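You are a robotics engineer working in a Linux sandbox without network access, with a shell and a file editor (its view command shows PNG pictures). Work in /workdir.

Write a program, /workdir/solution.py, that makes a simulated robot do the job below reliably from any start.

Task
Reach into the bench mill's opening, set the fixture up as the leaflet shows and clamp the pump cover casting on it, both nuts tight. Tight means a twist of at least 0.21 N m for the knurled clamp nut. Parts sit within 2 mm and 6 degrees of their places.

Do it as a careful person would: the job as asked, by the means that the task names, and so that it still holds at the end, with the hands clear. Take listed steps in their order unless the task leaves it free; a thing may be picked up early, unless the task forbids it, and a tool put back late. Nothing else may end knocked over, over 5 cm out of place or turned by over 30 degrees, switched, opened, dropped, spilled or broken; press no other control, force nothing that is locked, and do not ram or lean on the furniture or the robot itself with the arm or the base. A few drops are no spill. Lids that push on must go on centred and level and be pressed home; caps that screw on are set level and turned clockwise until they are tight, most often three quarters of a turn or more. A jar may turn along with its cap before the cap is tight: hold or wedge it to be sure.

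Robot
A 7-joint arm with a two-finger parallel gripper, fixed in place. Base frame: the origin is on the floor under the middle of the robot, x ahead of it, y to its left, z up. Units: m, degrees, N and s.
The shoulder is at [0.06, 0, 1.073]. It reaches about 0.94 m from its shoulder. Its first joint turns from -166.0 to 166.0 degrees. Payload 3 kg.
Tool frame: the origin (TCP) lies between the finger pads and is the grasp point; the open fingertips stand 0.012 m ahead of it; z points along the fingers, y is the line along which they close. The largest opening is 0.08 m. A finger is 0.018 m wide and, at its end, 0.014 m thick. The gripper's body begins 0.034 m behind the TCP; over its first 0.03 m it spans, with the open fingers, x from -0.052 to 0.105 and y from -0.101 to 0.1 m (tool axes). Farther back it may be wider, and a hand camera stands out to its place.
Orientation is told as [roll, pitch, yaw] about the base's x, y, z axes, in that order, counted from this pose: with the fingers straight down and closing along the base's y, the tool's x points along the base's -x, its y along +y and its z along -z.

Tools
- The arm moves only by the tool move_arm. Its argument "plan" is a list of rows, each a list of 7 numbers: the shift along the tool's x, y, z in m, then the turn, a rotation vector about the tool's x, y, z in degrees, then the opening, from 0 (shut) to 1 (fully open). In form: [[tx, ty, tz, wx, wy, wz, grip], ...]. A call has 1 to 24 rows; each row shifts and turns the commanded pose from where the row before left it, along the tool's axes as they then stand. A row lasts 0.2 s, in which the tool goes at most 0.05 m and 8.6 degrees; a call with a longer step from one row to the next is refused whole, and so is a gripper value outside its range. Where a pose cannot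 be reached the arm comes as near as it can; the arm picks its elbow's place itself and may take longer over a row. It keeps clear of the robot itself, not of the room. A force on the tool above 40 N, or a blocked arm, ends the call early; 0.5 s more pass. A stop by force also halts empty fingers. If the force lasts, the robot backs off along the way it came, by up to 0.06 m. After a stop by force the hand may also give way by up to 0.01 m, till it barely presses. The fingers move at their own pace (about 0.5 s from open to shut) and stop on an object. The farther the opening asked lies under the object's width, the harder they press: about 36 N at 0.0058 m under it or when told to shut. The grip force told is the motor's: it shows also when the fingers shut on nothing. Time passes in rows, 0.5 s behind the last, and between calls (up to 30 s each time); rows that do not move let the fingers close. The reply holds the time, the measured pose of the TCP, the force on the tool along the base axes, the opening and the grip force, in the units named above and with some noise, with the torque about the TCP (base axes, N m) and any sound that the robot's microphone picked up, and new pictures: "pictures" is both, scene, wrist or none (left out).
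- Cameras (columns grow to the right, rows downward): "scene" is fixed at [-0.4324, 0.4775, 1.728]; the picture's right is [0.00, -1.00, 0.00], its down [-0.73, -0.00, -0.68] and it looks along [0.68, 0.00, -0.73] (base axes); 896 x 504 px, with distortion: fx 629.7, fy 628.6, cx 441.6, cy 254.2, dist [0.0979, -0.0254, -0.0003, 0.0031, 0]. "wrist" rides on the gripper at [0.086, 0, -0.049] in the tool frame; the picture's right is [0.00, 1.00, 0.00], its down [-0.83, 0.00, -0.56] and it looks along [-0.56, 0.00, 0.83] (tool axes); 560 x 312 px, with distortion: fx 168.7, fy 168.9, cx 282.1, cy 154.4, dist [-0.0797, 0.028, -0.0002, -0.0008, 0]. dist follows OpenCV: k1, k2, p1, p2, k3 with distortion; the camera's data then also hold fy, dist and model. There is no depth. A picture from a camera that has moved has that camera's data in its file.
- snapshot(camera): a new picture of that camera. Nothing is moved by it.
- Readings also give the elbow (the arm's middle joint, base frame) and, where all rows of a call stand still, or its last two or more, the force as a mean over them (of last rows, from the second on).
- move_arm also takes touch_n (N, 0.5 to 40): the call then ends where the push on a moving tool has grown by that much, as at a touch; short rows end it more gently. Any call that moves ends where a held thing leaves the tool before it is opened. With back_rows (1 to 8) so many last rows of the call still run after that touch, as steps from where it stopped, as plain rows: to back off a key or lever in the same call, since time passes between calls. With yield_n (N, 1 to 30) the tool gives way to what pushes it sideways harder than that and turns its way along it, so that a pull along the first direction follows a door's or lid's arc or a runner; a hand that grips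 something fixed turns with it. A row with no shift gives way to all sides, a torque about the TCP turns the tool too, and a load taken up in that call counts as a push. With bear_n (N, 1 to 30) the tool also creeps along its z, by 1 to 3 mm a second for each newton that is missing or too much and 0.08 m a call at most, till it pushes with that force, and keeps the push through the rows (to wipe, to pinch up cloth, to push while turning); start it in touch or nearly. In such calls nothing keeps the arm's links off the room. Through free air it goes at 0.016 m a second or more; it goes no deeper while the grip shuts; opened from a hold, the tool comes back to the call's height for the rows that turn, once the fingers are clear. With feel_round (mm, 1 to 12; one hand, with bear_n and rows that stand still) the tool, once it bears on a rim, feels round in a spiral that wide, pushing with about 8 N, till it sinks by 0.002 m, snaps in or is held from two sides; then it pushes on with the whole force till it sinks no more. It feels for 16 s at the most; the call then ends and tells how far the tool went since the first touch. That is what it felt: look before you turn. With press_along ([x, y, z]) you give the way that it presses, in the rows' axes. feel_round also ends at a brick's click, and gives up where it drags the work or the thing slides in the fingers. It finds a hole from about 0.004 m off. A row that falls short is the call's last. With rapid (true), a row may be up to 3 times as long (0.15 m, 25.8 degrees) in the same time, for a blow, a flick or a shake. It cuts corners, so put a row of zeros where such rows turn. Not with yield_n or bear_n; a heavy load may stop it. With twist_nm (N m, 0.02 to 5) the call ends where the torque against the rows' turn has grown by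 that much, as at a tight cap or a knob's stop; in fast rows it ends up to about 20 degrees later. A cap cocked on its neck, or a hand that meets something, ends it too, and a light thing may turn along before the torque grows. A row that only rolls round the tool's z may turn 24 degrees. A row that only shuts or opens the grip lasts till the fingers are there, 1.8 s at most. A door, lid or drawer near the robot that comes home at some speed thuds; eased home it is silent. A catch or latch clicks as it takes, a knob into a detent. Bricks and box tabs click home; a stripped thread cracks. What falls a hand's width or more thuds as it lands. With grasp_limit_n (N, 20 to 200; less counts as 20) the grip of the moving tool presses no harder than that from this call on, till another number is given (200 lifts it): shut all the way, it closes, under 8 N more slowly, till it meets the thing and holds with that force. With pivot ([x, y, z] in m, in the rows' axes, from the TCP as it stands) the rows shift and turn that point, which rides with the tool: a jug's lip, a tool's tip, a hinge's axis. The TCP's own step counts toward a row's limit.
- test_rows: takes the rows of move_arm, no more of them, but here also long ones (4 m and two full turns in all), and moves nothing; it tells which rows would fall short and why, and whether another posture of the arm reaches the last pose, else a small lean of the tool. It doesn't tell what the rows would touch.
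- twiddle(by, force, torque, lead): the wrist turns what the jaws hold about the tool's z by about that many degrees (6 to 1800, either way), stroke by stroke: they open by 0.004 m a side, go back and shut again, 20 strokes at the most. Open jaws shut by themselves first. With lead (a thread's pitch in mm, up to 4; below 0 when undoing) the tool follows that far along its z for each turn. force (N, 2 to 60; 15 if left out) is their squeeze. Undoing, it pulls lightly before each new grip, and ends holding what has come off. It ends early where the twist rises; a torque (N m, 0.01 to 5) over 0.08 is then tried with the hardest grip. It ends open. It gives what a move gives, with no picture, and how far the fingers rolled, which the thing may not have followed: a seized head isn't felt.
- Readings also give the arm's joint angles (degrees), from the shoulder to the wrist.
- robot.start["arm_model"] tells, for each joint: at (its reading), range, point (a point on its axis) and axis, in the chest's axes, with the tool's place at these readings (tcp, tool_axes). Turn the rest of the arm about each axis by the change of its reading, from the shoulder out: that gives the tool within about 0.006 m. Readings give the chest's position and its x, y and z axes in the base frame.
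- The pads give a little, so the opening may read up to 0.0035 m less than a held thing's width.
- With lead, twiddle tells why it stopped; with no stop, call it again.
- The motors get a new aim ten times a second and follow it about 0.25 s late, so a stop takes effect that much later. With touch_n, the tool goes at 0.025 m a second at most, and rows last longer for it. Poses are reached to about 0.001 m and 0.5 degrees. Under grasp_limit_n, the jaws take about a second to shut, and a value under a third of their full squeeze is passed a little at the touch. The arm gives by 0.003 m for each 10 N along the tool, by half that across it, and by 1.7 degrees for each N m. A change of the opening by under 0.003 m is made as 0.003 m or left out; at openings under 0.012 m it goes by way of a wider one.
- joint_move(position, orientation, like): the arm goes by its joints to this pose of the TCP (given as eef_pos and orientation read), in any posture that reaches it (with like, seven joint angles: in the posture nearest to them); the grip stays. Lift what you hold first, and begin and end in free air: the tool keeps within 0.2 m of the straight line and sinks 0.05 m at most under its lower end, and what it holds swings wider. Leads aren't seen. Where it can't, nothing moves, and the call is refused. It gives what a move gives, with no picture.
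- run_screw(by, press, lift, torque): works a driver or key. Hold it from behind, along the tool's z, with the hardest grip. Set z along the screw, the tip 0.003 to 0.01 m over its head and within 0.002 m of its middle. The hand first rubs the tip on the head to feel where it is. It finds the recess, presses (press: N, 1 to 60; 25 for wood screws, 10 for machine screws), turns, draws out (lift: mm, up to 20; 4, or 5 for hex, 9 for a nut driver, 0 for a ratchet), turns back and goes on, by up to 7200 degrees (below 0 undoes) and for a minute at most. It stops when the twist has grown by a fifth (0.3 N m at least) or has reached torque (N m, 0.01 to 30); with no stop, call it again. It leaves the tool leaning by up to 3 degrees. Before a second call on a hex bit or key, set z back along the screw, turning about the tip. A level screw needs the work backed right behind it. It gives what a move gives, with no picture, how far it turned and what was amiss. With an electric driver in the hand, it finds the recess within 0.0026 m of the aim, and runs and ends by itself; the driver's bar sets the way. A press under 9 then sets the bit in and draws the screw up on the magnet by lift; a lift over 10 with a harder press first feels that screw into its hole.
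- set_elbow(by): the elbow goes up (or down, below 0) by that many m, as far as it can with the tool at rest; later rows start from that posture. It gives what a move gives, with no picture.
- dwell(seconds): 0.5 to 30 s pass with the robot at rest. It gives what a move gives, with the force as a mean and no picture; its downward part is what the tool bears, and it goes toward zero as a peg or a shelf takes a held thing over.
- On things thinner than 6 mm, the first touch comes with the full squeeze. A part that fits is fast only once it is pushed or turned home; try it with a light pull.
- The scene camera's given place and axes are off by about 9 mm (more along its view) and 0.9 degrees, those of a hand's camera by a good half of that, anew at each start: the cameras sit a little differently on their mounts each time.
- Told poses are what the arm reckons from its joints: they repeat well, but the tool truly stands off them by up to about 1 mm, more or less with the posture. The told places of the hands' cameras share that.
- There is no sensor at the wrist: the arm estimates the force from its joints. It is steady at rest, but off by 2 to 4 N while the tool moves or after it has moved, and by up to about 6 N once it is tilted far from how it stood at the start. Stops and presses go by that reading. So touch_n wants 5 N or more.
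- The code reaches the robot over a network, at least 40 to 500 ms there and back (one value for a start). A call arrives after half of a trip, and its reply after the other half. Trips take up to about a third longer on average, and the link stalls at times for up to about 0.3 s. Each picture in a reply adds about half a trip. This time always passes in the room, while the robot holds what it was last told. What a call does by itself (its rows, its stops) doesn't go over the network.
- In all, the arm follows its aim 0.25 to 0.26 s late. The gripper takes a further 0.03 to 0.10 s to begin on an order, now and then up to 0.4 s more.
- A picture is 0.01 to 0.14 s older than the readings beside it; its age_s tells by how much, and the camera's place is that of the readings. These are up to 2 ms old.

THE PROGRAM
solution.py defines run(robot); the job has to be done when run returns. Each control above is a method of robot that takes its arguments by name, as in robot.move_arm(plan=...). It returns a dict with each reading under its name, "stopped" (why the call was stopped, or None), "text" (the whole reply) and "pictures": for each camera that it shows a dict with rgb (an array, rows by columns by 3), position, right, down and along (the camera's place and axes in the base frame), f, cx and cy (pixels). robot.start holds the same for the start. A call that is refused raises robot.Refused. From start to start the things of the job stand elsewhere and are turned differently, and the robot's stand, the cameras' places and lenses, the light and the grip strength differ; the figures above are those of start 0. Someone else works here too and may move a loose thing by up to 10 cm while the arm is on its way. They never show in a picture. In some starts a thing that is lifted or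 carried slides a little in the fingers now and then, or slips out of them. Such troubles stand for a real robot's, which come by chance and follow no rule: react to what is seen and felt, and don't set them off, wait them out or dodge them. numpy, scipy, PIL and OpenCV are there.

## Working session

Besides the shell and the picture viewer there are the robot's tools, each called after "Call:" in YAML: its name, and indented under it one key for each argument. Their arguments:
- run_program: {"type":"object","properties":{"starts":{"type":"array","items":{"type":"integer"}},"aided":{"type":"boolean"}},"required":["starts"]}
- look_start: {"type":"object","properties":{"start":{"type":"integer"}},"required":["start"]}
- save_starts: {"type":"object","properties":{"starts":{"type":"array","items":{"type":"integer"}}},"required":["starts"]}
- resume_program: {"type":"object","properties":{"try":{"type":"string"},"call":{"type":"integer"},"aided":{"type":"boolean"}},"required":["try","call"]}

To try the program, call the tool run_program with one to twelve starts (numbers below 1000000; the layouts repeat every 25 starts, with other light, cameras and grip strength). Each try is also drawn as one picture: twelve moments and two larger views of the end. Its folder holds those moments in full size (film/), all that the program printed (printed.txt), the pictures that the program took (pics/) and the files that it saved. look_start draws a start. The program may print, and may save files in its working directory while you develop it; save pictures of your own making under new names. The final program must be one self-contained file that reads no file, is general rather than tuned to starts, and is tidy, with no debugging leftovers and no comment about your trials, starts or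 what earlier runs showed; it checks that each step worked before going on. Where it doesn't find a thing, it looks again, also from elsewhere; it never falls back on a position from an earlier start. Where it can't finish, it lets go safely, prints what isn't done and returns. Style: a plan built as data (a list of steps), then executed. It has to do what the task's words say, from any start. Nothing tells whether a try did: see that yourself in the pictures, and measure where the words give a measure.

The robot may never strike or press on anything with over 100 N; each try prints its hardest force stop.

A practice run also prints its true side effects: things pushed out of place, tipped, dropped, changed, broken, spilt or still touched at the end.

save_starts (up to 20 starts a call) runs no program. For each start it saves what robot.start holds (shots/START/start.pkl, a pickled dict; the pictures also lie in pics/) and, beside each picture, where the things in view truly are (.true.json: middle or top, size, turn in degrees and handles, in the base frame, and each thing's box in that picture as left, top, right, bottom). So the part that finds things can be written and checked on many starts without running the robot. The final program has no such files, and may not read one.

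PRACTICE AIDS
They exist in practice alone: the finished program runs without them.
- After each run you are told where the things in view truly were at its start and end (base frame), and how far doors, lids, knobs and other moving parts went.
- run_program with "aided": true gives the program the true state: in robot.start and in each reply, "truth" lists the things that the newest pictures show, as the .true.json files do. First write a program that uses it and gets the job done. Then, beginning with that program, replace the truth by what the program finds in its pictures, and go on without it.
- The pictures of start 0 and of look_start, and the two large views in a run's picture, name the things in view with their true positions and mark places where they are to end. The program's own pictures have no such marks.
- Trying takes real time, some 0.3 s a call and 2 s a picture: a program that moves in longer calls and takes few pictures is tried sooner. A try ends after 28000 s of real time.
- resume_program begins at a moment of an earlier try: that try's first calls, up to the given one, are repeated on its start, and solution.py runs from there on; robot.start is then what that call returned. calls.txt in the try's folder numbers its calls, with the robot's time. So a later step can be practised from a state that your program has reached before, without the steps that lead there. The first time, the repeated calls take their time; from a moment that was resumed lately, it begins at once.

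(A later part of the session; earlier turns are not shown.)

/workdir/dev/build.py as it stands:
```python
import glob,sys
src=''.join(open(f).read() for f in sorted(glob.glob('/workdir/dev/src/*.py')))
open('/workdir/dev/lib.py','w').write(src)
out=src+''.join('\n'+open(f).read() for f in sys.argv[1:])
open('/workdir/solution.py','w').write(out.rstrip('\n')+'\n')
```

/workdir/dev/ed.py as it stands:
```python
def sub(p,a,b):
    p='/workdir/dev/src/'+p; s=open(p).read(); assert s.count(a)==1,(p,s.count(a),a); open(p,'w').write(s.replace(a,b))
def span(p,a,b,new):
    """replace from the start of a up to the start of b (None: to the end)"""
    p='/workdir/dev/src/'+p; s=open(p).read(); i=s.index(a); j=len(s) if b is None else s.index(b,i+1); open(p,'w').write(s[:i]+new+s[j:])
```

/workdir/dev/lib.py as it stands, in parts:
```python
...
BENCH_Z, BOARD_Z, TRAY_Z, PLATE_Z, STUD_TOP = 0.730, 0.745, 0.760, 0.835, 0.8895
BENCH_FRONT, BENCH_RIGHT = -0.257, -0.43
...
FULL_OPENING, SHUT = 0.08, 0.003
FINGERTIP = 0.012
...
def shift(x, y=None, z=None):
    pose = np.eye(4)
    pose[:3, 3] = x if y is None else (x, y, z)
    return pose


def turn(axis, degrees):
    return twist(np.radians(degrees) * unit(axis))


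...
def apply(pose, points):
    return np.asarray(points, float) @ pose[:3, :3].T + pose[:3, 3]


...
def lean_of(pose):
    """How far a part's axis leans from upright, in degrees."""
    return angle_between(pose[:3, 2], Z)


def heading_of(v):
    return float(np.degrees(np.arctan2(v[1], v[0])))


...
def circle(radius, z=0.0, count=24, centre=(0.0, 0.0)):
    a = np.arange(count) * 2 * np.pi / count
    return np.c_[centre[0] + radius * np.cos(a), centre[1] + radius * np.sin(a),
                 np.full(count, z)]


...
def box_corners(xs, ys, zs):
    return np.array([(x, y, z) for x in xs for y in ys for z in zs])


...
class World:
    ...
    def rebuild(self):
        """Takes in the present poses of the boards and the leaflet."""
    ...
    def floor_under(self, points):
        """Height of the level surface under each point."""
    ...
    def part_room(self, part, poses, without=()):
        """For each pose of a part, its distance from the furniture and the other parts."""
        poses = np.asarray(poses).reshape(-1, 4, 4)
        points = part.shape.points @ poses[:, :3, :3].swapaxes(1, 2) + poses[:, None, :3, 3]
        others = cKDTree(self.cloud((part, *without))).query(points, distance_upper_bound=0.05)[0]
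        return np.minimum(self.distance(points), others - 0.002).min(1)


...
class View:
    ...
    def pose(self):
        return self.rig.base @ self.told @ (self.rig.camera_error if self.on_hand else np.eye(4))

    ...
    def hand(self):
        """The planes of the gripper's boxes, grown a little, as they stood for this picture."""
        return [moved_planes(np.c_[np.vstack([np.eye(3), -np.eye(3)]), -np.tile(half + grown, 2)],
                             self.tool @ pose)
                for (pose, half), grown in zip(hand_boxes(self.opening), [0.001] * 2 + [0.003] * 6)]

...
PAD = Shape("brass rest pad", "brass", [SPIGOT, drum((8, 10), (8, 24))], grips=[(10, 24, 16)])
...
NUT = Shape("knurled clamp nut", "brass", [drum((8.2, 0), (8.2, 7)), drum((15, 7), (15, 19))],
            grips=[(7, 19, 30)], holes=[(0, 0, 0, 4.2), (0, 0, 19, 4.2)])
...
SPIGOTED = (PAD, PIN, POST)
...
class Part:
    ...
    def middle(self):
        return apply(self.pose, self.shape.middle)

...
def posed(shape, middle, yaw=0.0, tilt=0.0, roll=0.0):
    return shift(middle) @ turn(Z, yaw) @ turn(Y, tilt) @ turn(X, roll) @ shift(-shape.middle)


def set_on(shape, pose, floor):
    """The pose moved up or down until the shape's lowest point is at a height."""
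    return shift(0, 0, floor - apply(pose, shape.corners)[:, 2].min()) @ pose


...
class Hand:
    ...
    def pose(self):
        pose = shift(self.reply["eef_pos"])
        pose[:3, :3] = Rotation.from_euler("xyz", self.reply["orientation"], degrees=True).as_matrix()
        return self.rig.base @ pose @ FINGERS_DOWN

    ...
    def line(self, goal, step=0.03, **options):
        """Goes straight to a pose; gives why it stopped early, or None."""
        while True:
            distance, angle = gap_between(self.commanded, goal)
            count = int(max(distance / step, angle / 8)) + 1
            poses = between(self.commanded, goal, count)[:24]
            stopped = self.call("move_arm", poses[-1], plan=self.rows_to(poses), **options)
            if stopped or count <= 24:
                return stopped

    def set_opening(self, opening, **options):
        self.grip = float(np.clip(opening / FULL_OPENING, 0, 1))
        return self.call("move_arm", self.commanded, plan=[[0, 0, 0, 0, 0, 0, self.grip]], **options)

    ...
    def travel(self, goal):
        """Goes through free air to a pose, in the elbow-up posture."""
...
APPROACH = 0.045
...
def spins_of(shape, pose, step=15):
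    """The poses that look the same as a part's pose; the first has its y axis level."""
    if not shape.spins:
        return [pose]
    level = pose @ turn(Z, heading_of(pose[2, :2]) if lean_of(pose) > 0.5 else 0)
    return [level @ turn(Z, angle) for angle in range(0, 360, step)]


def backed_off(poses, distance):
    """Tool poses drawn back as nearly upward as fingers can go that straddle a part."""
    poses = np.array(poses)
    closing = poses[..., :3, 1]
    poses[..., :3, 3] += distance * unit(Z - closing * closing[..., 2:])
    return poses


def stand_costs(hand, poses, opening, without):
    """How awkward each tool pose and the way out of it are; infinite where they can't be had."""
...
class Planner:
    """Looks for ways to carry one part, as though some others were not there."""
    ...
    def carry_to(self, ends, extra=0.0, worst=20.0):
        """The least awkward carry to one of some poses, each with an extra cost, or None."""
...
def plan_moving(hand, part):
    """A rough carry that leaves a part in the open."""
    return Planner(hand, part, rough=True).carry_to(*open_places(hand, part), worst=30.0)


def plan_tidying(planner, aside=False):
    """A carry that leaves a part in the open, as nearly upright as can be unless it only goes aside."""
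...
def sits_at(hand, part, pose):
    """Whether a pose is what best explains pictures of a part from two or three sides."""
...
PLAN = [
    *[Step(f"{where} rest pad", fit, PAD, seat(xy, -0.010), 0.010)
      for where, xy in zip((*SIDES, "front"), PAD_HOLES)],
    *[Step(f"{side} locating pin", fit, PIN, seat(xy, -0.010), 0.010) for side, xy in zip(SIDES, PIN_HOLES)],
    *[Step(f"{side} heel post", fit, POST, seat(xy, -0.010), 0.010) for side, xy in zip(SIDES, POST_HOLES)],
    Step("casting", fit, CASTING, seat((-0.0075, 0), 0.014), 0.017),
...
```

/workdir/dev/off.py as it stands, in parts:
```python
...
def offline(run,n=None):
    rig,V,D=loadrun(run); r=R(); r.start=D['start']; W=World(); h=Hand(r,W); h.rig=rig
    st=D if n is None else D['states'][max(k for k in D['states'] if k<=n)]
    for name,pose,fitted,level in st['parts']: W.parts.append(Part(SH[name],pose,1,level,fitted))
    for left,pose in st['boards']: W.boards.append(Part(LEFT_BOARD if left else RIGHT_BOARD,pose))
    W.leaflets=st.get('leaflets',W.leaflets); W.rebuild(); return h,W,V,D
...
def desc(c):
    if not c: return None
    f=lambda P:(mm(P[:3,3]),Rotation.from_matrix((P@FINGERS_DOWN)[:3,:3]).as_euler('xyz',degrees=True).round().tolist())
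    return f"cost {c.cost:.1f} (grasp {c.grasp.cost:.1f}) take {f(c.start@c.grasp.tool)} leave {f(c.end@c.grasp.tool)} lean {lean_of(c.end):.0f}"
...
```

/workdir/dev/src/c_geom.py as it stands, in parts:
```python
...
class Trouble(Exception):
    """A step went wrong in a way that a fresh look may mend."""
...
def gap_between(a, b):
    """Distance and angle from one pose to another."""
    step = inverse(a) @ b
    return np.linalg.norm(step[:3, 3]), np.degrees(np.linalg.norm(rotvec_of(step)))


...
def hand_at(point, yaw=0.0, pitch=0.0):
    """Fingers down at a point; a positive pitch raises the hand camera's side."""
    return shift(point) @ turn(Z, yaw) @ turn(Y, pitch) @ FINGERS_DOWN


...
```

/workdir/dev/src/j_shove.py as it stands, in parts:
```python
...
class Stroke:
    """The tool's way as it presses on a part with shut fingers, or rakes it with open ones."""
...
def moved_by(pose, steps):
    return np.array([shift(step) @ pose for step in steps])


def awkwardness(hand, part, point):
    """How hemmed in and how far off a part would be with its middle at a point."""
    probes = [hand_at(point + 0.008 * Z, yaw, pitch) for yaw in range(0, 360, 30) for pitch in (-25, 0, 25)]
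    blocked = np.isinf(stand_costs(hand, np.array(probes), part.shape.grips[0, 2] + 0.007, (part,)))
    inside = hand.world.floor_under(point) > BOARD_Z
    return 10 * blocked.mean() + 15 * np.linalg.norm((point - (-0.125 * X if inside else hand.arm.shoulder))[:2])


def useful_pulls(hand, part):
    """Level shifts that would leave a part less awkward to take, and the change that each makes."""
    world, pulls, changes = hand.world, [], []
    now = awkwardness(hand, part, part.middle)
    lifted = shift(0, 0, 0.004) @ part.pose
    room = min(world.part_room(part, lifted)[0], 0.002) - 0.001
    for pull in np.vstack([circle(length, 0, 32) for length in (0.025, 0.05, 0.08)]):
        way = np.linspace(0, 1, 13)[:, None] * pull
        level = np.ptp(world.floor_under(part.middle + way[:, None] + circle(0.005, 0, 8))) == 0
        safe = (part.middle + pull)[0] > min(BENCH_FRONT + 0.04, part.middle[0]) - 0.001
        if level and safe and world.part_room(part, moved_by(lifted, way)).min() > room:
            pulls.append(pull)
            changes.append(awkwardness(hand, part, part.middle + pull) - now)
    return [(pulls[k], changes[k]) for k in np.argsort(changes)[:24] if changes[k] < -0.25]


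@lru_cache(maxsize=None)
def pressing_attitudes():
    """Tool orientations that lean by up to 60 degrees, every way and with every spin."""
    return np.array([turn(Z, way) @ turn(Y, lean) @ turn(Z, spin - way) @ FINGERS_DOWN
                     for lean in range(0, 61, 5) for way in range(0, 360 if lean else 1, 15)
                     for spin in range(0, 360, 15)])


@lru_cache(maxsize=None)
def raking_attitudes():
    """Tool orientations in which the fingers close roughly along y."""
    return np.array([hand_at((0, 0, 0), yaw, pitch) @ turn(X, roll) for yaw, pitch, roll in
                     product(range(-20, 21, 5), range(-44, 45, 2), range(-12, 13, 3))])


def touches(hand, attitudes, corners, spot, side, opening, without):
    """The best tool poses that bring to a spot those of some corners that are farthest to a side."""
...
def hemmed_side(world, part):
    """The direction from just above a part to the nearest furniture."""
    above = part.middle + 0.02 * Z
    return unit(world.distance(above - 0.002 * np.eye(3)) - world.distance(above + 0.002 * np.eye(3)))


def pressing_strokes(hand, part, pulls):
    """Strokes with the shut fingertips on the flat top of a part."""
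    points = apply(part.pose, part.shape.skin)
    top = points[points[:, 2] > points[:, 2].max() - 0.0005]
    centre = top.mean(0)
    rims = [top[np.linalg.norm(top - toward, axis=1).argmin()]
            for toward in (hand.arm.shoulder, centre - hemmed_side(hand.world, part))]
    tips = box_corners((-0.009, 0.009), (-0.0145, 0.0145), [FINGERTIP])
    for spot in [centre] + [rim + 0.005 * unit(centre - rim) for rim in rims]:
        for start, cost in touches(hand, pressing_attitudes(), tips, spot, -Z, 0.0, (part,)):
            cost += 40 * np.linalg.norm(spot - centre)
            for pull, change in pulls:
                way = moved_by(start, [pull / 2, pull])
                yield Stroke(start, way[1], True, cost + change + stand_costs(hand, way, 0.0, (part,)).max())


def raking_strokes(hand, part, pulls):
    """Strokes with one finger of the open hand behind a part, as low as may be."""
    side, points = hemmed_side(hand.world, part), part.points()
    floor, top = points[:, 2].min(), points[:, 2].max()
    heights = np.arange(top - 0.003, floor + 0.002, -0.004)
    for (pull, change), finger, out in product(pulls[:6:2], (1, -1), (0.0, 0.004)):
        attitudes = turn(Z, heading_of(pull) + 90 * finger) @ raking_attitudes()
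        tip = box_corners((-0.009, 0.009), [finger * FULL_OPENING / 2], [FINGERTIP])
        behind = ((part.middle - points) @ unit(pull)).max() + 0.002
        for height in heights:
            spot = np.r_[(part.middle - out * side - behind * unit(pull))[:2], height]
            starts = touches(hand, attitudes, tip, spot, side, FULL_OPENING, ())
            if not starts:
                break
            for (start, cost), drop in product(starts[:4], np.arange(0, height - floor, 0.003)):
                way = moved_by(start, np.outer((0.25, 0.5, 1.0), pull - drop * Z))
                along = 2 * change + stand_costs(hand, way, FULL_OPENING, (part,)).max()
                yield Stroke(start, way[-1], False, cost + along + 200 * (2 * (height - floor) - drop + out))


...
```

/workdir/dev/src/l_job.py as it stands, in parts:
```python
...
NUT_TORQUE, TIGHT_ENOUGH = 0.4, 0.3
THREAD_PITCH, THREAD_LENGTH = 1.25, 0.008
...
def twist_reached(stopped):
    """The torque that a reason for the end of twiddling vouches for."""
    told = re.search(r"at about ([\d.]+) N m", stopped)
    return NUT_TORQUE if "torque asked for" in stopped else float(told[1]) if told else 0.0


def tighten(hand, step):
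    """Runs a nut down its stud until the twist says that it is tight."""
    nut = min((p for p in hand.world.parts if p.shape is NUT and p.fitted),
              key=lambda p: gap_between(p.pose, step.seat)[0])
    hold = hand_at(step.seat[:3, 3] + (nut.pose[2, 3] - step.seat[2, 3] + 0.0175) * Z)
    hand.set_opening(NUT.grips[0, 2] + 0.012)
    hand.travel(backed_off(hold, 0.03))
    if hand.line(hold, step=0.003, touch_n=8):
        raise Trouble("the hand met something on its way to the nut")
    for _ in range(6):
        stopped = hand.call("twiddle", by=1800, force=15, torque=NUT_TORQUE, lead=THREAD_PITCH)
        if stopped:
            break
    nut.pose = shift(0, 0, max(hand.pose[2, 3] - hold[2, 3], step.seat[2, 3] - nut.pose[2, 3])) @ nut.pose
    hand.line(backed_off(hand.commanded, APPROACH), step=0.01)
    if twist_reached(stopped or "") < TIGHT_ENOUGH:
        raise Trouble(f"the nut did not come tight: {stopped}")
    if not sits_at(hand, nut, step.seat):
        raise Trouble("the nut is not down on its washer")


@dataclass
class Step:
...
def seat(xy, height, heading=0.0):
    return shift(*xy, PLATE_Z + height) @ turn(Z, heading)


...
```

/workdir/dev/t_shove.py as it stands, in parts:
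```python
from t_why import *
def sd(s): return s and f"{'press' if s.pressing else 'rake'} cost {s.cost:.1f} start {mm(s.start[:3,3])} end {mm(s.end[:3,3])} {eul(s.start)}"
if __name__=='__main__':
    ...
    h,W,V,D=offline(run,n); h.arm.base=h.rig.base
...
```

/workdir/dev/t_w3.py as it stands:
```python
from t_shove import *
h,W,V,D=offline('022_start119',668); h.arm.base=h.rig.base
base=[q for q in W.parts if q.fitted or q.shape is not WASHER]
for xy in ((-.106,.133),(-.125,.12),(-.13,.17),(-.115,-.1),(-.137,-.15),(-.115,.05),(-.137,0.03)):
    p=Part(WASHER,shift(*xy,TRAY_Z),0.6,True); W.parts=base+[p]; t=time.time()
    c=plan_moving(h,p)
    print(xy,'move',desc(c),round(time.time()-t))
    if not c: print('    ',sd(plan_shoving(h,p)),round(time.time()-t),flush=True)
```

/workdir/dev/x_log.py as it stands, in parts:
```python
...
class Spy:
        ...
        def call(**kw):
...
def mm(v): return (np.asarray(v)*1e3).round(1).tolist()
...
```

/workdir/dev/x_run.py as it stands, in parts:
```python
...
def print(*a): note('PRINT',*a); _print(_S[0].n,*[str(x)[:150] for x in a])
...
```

```bash
cd /workdir/dev; python - <<'EOF'
from ed import *
span('j_shove.py','def useful_pulls','@lru_cache','''def useful_pulls(hand, part):
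    """Level shifts that would leave a part less awkward to take, and the change that each makes."""
    world, pulls, changes = hand.world, [], []
    now = awkwardness(hand, part, part.middle)
    lifted = shift(0, 0, 0.004) @ part.pose
    room = min(world.part_room(part, lifted)[0], 0.002) - 0.001
    for pull in np.vstack([circle(length, 0, 32) for length in (0.025, 0.05, 0.08)]):
        way = np.linspace(0, 1, 13)[:, None] * pull
        level = np.ptp(world.floor_under(part.middle + way[:, None] + circle(0.005, 0, 8))) == 0
        safe = (part.middle + pull)[0] > min(BENCH_FRONT + 0.04, part.middle[0]) - 0.001
        if level and safe and world.part_room(part, moved_by(lifted, way)).min() > room:
            pulls.append(pull)
            changes.append(awkwardness(hand, part, part.middle + pull) - now)
    order = [k for k in np.argsort(changes) if changes[k] < -0.25]
    return np.array(pulls)[order], np.array(changes)[order]


def best_stroke(hand, part, start, pulls, costs, pressing):
    """The least awkward stroke from a start by one of some pulls, each with a cost of its own."""
    ways = moved_by(start, np.vstack([pulls * share for share in (0.25, 0.5, 0.75, 1.0)]))
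    along = stand_costs(hand, ways, 0.0 if pressing else FULL_OPENING, (part,))
    costs = costs + along.reshape(4, -1).max(0)
    return Stroke(start, shift(pulls[costs.argmin()]) @ start, pressing, costs.min())


''')
sub('j_shove.py','def pressing_strokes(hand, part, pulls):','def pressing_strokes(hand, part, pulls, changes):')
sub('j_shove.py','''            for pull, change in pulls:
                way = moved_by(start, [pull / 2, pull])
                yield Stroke(start, way[1], True, cost + change + stand_costs(hand, way, 0.0, (part,)).max())
''','''            yield best_stroke(hand, part, start, pulls, cost + changes, pressing=True)
''')
span('j_shove.py','def raking_strokes',None,'''def raking_strokes(hand, part, pulls, changes):
    """Strokes with one finger of the open hand behind a part, as low as may be."""
    side, points = hemmed_side(hand.world, part), part.points()
    floor, top = points[:, 2].min(), points[:, 2].max()
    headings = np.round([heading_of(pull) for pull in pulls])
    for heading, finger, out in product(list(dict.fromkeys(headings))[:6], (1, -1), (0.0, 0.004)):
        chosen, ahead = headings == heading, apply(turn(Z, heading), X)
        attitudes = turn(Z, heading + 90 * finger) @ raking_attitudes()
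        tip = box_corners((-0.009, 0.009), [finger * FULL_OPENING / 2], [FINGERTIP])
        behind = part.middle - out * side - (((part.middle - points) @ ahead).max() + 0.002) * ahead
        for height in np.arange(top - 0.003, floor + 0.002, -0.004):
            starts = touches(hand, attitudes, tip, np.r_[behind[:2], height], side, FULL_OPENING, ())
            if not starts:
                break
            for (start, cost), drop in product(starts[:4], np.arange(0, height - floor, 0.003)):
                cost += 200 * (2 * (height - floor) - drop + out)
                yield best_stroke(hand, part, start, pulls[chosen] - drop * Z, cost + 2 * changes[chosen],
                                  pressing=False)


def plan_shoving(hand, part):
    """The best stroke that draws a part toward the open, or None."""
    pulls, changes = useful_pulls(hand, part)
    flat = part.shape not in SPIGOTED and not 3 < lean_of(part.pose) < 177
    for strokes in [pressing_strokes] * flat + [raking_strokes] if len(pulls) else ():
        best = min(strokes(hand, part, pulls, changes), key=lambda stroke: stroke.cost, default=None)
        if best and np.isfinite(best.cost):
            return best
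    return None


''')
EOF
python build.py x_log.py x_run.py; cat > t_g2.py <<'EOF'
from t_shove import *
h,W,V,D=offline('022_start124',135); h.arm.base=h.rig.base
W.leaflets=[shift(0.219,0.267,BENCH_Z)@turn(Z,18.4)]; W.rebuild()
p=[q for q in W.parts if not q.fitted and q.shape is PAD][0]
for k in range(4):
    t=time.time(); s=plan_shoving(h,p); print(sd(s),round(time.time()-t))
    p.pose=shift(*(s.end-s.start)[:2,3],0)@p.pose
    c=Planner(h,p,centred=True).carry_to(spins_of(PAD,PLAN[2].seat)); print(mm(p.middle),desc(c))
    if c: break
    p.pose=set_on(PAD,posed(PAD,p.middle,0,90),BENCH_Z); print('  lying',desc(plan_tidying(Planner(h,p))),desc(plan_moving(h,p)))
    p.pose=set_on(PAD,posed(PAD,p.middle,0,0),BENCH_Z)
EOF
python t_g2.py; python t_w3.py
```

```text
rake cost 11.2 start [133, 241, 754] end [83, 241, 751] [-6, -24, -75] 38
[114, 233, 742] cost 7.3 (grasp 4.5) take ([113, 237, 757], [-0.0, 50.0, 104.0]) leave ([-48, 2, 851], [0.0, 50.0, 150.0]) lean 0
(-0.106, 0.133) move None 1
     press cost 2.8 start [-109, 146, 781] end [-123, 125, 781] [7, -24, -1] 3
(-0.125, 0.12) move cost 14.0 (grasp 2.7) take ([-127, 120, 775], [-0.0, -17.0, 10.0]) leave ([-22, 321, 760], [0.0, -17.0, -35.0]) lean 0 1
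(-0.13, 0.17) move None 1
     press cost 0.8 start [-126, 156, 779] end [-126, 76, 779] [3, 10, -165] 4
(-0.115, -0.1) move None 1
     press cost 4.6 start [-118, -87, 781] end [-128, -38, 781] [7, -24, -1] 5
(-0.137, -0.15) move None 1
     press cost -0.2 start [-130, -163, 779] end [-130, -83, 779] [-5, -9, 0] 7
(-0.115, 0.05) move cost 9.9 (grasp 2.7) take ([-117, 50, 775], [0.0, -17.0, 0.0]) leave ([18, 320, 760], [0.0, -17.0, 0.0]) lean 0 1
(-0.137, 0.03) move cost 12.9 (grasp 2.0) take ([-137, 30, 773], [0.0, 0.0, 0.0]) leave ([-140, -270, 758], [0.0, 0.0, 45.0]) lean 0 1
```

```bash
cd /workdir/dev; n=$(grep -n "STEP left nut tight" ../runs/022_start121/calls.log | cut -d: -f1); sed -n "$n,\$p" ../runs/022_start121/calls.log | grep -v snap | sed -E "s/move_arm //; s/joint_move \{\}/J/; s/'//g; s/ t=[0-9]+//" | cut -c1-260 | head -60
```

```text
   # STEP left nut tight cpu 126.35
463 {plan: 1} p=[0.4, -86.2, 945.8] o=[0.1, 0.0, -0.3] F=[-0.7, -0.4, 0.0] M=[-0.0, -0.01, 0.06] gap=40.6 
464 J p=[-0.4, 84.3, 929.5] o=[0.1, 0.1, -0.3] F=[0.1, 0.3, -0.8] M=[0.01, 0.04, -0.05] gap=40.6 
465 {plan: 11, touch_n: 8} p=[-0.3, 86.2, 899.9] o=[0.1, 0.1, -0.3] F=[-0.6, -1.6, 0.4] M=[0.1, 0.03, -0.07] gap=40.6 
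466 twiddle {by: 1800, force: 15, torque: 0.4, lead: 1.25} p=[1.6, 86.4, 896.6] o=[0.1, 0.8, -140.4] F=[-0.6, -1.1, 0.1] M=[0.08, 0.03, 0.01] gap=45.6 
      mean force: [0.44, -0.6, 0.15] | strokes: 7
467 twiddle {by: 1800, force: 15, torque: 0.4, lead: 1.25} p=[0.8, 85.9, 895.0] o=[-0.1, 0.9, -141.1] F=[0.6, -0.1, 0.5] M=[-0.04, 0.09, 0.02] gap=45.6 
      mean force: [0.49, 0.26, 0.47] | strokes: 6
468 twiddle {by: 1800, force: 15, torque: 0.4, lead: 1.25} p=[0.9, 86.3, 894.2] o=[0.2, -0.8, -24.2] F=[0.6, -2.2, -1.2] M=[0.19, 0.18, -0.06] gap=45.6 STOP the twist at the wrist rose to the torque asked for
      mean force: [1.96, -1.19, -1.17] | strokes: 4 | stopped: the twist at the wrist rose to the torque asked for
469 {plan: 5} p=[0.3, 86.2, 939.5] o=[0.2, -0.8, -24.2] F=[-0.8, -0.2, 0.0] M=[-0.02, -0.02, -0.17] gap=41.8 
   # seat knurled clamp nut 0.58 0.63 2.01
   # STEP right nut tight cpu 126.55
471 {plan: 1} p=[0.4, 86.3, 939.4] o=[0.2, -0.8, -24.2] F=[-0.7, -0.1, 0.1] M=[-0.03, -0.01, -0.16] gap=41.8 
472 J p=[0.2, -86.5, 929.7] o=[0.1, 0.1, 0.0] F=[-0.1, 0.8, -1.3] M=[-0.13, 0.07, 0.0] gap=41.8 
473 {plan: 11, touch_n: 8} p=[-0.2, -86.0, 900.1] o=[0.0, 0.1, 0.0] F=[0.8, -0.2, -0.5] M=[0.04, 0.01, 0.0] gap=41.8 
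474 twiddle {by: 1800, force: 15, torque: 0.4, lead: 1.25} p=[0.7, -86.0, 895.9] o=[0.0, 0.1, -150.3] F=[0.5, -0.4, -0.7] M=[0.04, 0.08, 0.03] gap=42.5 
      mean force: [0.43, 0.02, -0.51] | strokes: 7
475 twiddle {by: 1800, force: 15, torque: 0.4, lead: 1.25} p=[0.4, -86.3, 893.5] o=[0.4, 0.0, -150.5] F=[-1.3, -1.2, -1.7] M=[0.11, -0.1, 0.01] gap=42.5 
      mean force: [0.03, -1.73, -1.47] | strokes: 7
476 twiddle {by: 1800, force: 15, torque: 0.4, lead: 1.25} p=[0.1, -85.9, 896.2] o=[0.1, 0.1, -150.1] F=[1.1, -1.0, -1.1] M=[0.06, 0.12, -0.06] gap=43.1 
      mean force: [1.17, -0.12, -1.05] | strokes: 6
477 twiddle {by: 1800, force: 15, torque: 0.4, lead: 1.25} p=[-0.4, -86.8, 898.8] o=[-0.1, -0.2, -149.4] F=[0.4, 1.3, 0.3] M=[-0.16, 0.09, -0.02] gap=45.3 
      mean force: [-0.25, 0.95, 0.32] | strokes: 6
478 twiddle {by: 1800, force: 15, torque: 0.4, lead: 1.25} p=[0.3, -85.1, 899.7] o=[0.3, -0.2, -148.2] F=[0.1, 1.3, -0.2] M=[-0.15, 0.11, 0.0] gap=44.3 
      mean force: [-0.47, -0.15, 0.02] | strokes: 6
479 twiddle {by: 1800, force: 15, torque: 0.4, lead: 1.25} p=[2.2, -85.7, 900.2] o=[-0.1, 0.2, -148.2] F=[-0.1, -1.3, -1.7] M=[0.06, 0.08, 0.05] gap=42.2 
      mean force: [0.08, -0.87, -1.8] | strokes: 6
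480 {plan: 5} p=[2.3, -85.8, 945.5] o=[-0.1, 0.2, -148.1] F=[0.2, -0.6, -1.9] M=[-0.03, 0.1, -0.01] gap=42.2 
   # PRINT right nut tight: the nut did not come tight: None
481 {plan: 1} p=[2.3, -86.0, 945.2] o=[-0.1, 0.2, -148.2] F=[0.1, -0.7, -2.0] M=[-0.04, 0.1, 0.0] gap=42.2 
482 {plan: 7, touch_n: 15} p=[2.2, -85.2, 975.2] o=[0.0, 0.2, -148.2] F=[-0.4, 1.0, 0.0] M=[-0.25, 0.09, 0.0] gap=42.2 
483 {plan: 1} p=[2.1, -85.2, 974.7] o=[-0.1, 0.2, -148.2] F=[-0.4, 1.0, 0.0] M=[-0.25, 0.09, 0.0] gap=42.2 
484 {plan: 8} p=[2.3, -205.0, 975.2] o=[-0.2, 0.2, -148.1] F=[-0.4, -0.1, -1.9] M=[-0.11, 0.08, 0.03] gap=42.2 
485 J p=[0.5, -85.9, 949.8] o=[-0.1, 0.0, -0.1] F=[1.3, 0.3, 0.8] M=[-0.12, 0.21, 0.03] gap=42.2 
486 J p=[0.6, -85.7, 930.8] o=[-0.1, 0.0, -0.1] F=[-1.5, -0.9, 0.5] M=[-0.06, -0.13, 0.03] gap=42.2 
487 {plan: 11, touch_n: 8} p=[0.7, -85.6, 901.0] o=[-0.1, 0.0, -0.1] F=[-0.1, -1.0, 1.3] M=[0.02, 0.08, 0.02] gap=42.2 
488 twiddle {by: 1800, force: 15, torque: 0.4, lead: 1.25} p=[0.1, -86.3, 900.6] o=[-0.2, 0.3, -150.0] F=[-0.7, 1.1, -0.6] M=[-0.11, -0.03, 0.0] gap=44.3 
      mean force: [-1.05, 0.18, -0.43] | strokes: 7
489 twiddle {by: 1800, force: 15, torque: 0.4, lead: 1.25} p=[0.4, -86.0, 899.4] o=[0.4, 0.1, 28.2] F=[-1.0, -0.1, -0.6] M=[-0.06, -0.16, -0.02] gap=42.5 STOP the twist at the wrist rose to the torque asked for
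      mean force: [-0.59, -1.07, -0.49] | strokes: 7 | stopped: the twist at the wrist rose to the torque asked for
490 {plan: 5} p=[1.2, -85.8, 944.9] o=[0.4, 0.1, 28.3] F=[0.0, 0.6, 0.4] M=[-0.16, 0.13, -0.04] gap=42.5 
   # seat knurled clamp nut 0.58 0.99 3.12
   # PRINT The fixture is set up and the casting is clamped.
492 {plan: 1} p=[1.3, -85.8, 944.6] o=[0.4, 0.1, 28.3] F=[0.1, 0.6, 0.3] M=[-0.16, 0.14, -0.04] gap=42.5 
493 {plan: 6, touch_n: 15} p=[0.9, -86.4, 974.4] o=[0.4, 0.1, 28.3] F=[-2.3, 0.1, -1.2] M=[-0.11, -0.01, -0.09] gap=42.5 
494 J p=[-200.6, -0.2, 999.9] o=[0.1, -0.3, 0.1] F=[0.4, 0.2, 0.0] M=[-0.05, 0.16, 0.04] gap=42.5 
```

```bash
cd /workdir/dev; python - <<'EOF'
from ed import *
span('l_job.py','def tighten','@dataclass','''def tighten(hand, step):
    """Runs a nut down its stud until the twist says that it is tight."""
    nut = min((p for p in hand.world.parts if p.shape is NUT), key=lambda p: gap_between(p.pose, step.seat)[0])
    place, stopped = step.seat[:3, 3] + 0.021 * Z, None
    hand.set_opening(NUT.grips[0, 2] + 0.012)
    hand.travel(hand_at(place + 0.035 * Z))
    for _ in range(8):
        if hand.line(hand_at(place, heading_of(-hand.pose[:, 0])), step=0.003, touch_n=8):
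            raise Trouble("the hand met something on its way to the nut")
        stopped = hand.call("twiddle", by=1800, force=15, torque=NUT_TORQUE, lead=THREAD_PITCH)
        if stopped:
            break
    hand.line(backed_off(hand.commanded, APPROACH), step=0.01)
    if twist_reached(stopped or "") < TIGHT_ENOUGH:
        raise Trouble(f"the nut did not come tight: {stopped}")
    if not sits_at(hand, nut, step.seat):
        raise Trouble("the nut is not down on its washer")


''')
EOF
python build.py x_log.py x_run.py; sed -n 60,92p src/c_geom.py; grep -h "twiddle" ../runs/02[0-2]*/calls.log | grep -o "STOP.*" | sort | uniq -c
```

```text
def angle_between(a, b):
    return float(np.degrees(np.arccos(np.clip(unit(a) @ unit(b), -1, 1))))


def lean_of(pose):
    """How far a part's axis leans from upright, in degrees."""
    return angle_between(pose[:3, 2], Z)


def heading_of(v):
    return float(np.degrees(np.arctan2(v[1], v[0])))


def gap_between(a, b):
    """Distance and angle from one pose to another."""
    step = inverse(a) @ b
    return np.linalg.norm(step[:3, 3]), np.degrees(np.linalg.norm(rotvec_of(step)))


def between(a, b, count):
    """Poses on the straight way from a (left out) to b."""
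    spin = rotvec_of(inverse(a) @ b)
    return [shift((b[:3, 3] - a[:3, 3]) * k / count) @ a @ twist(spin * k / count)
            for k in range(1, count + 1)]


def hand_at(point, yaw=0.0, pitch=0.0):
    """Fingers down at a point; a positive pitch raises the hand camera's side."""
    return shift(point) @ turn(Z, yaw) @ turn(Y, pitch) @ FINGERS_DOWN


def circle(radius, z=0.0, count=24, centre=(0.0, 0.0)):
    a = np.arange(count) * 2 * np.pi / count
      1 STOP it turns too hard, or the strokes slip, at about 0.35 N m
      1 STOP it turns too hard, or the strokes slip, at about 0.37 N m
      1 STOP it turns too hard, or the strokes slip, at about 0.39 N m
     25 STOP the twist at the wrist rose to the torque asked for
```

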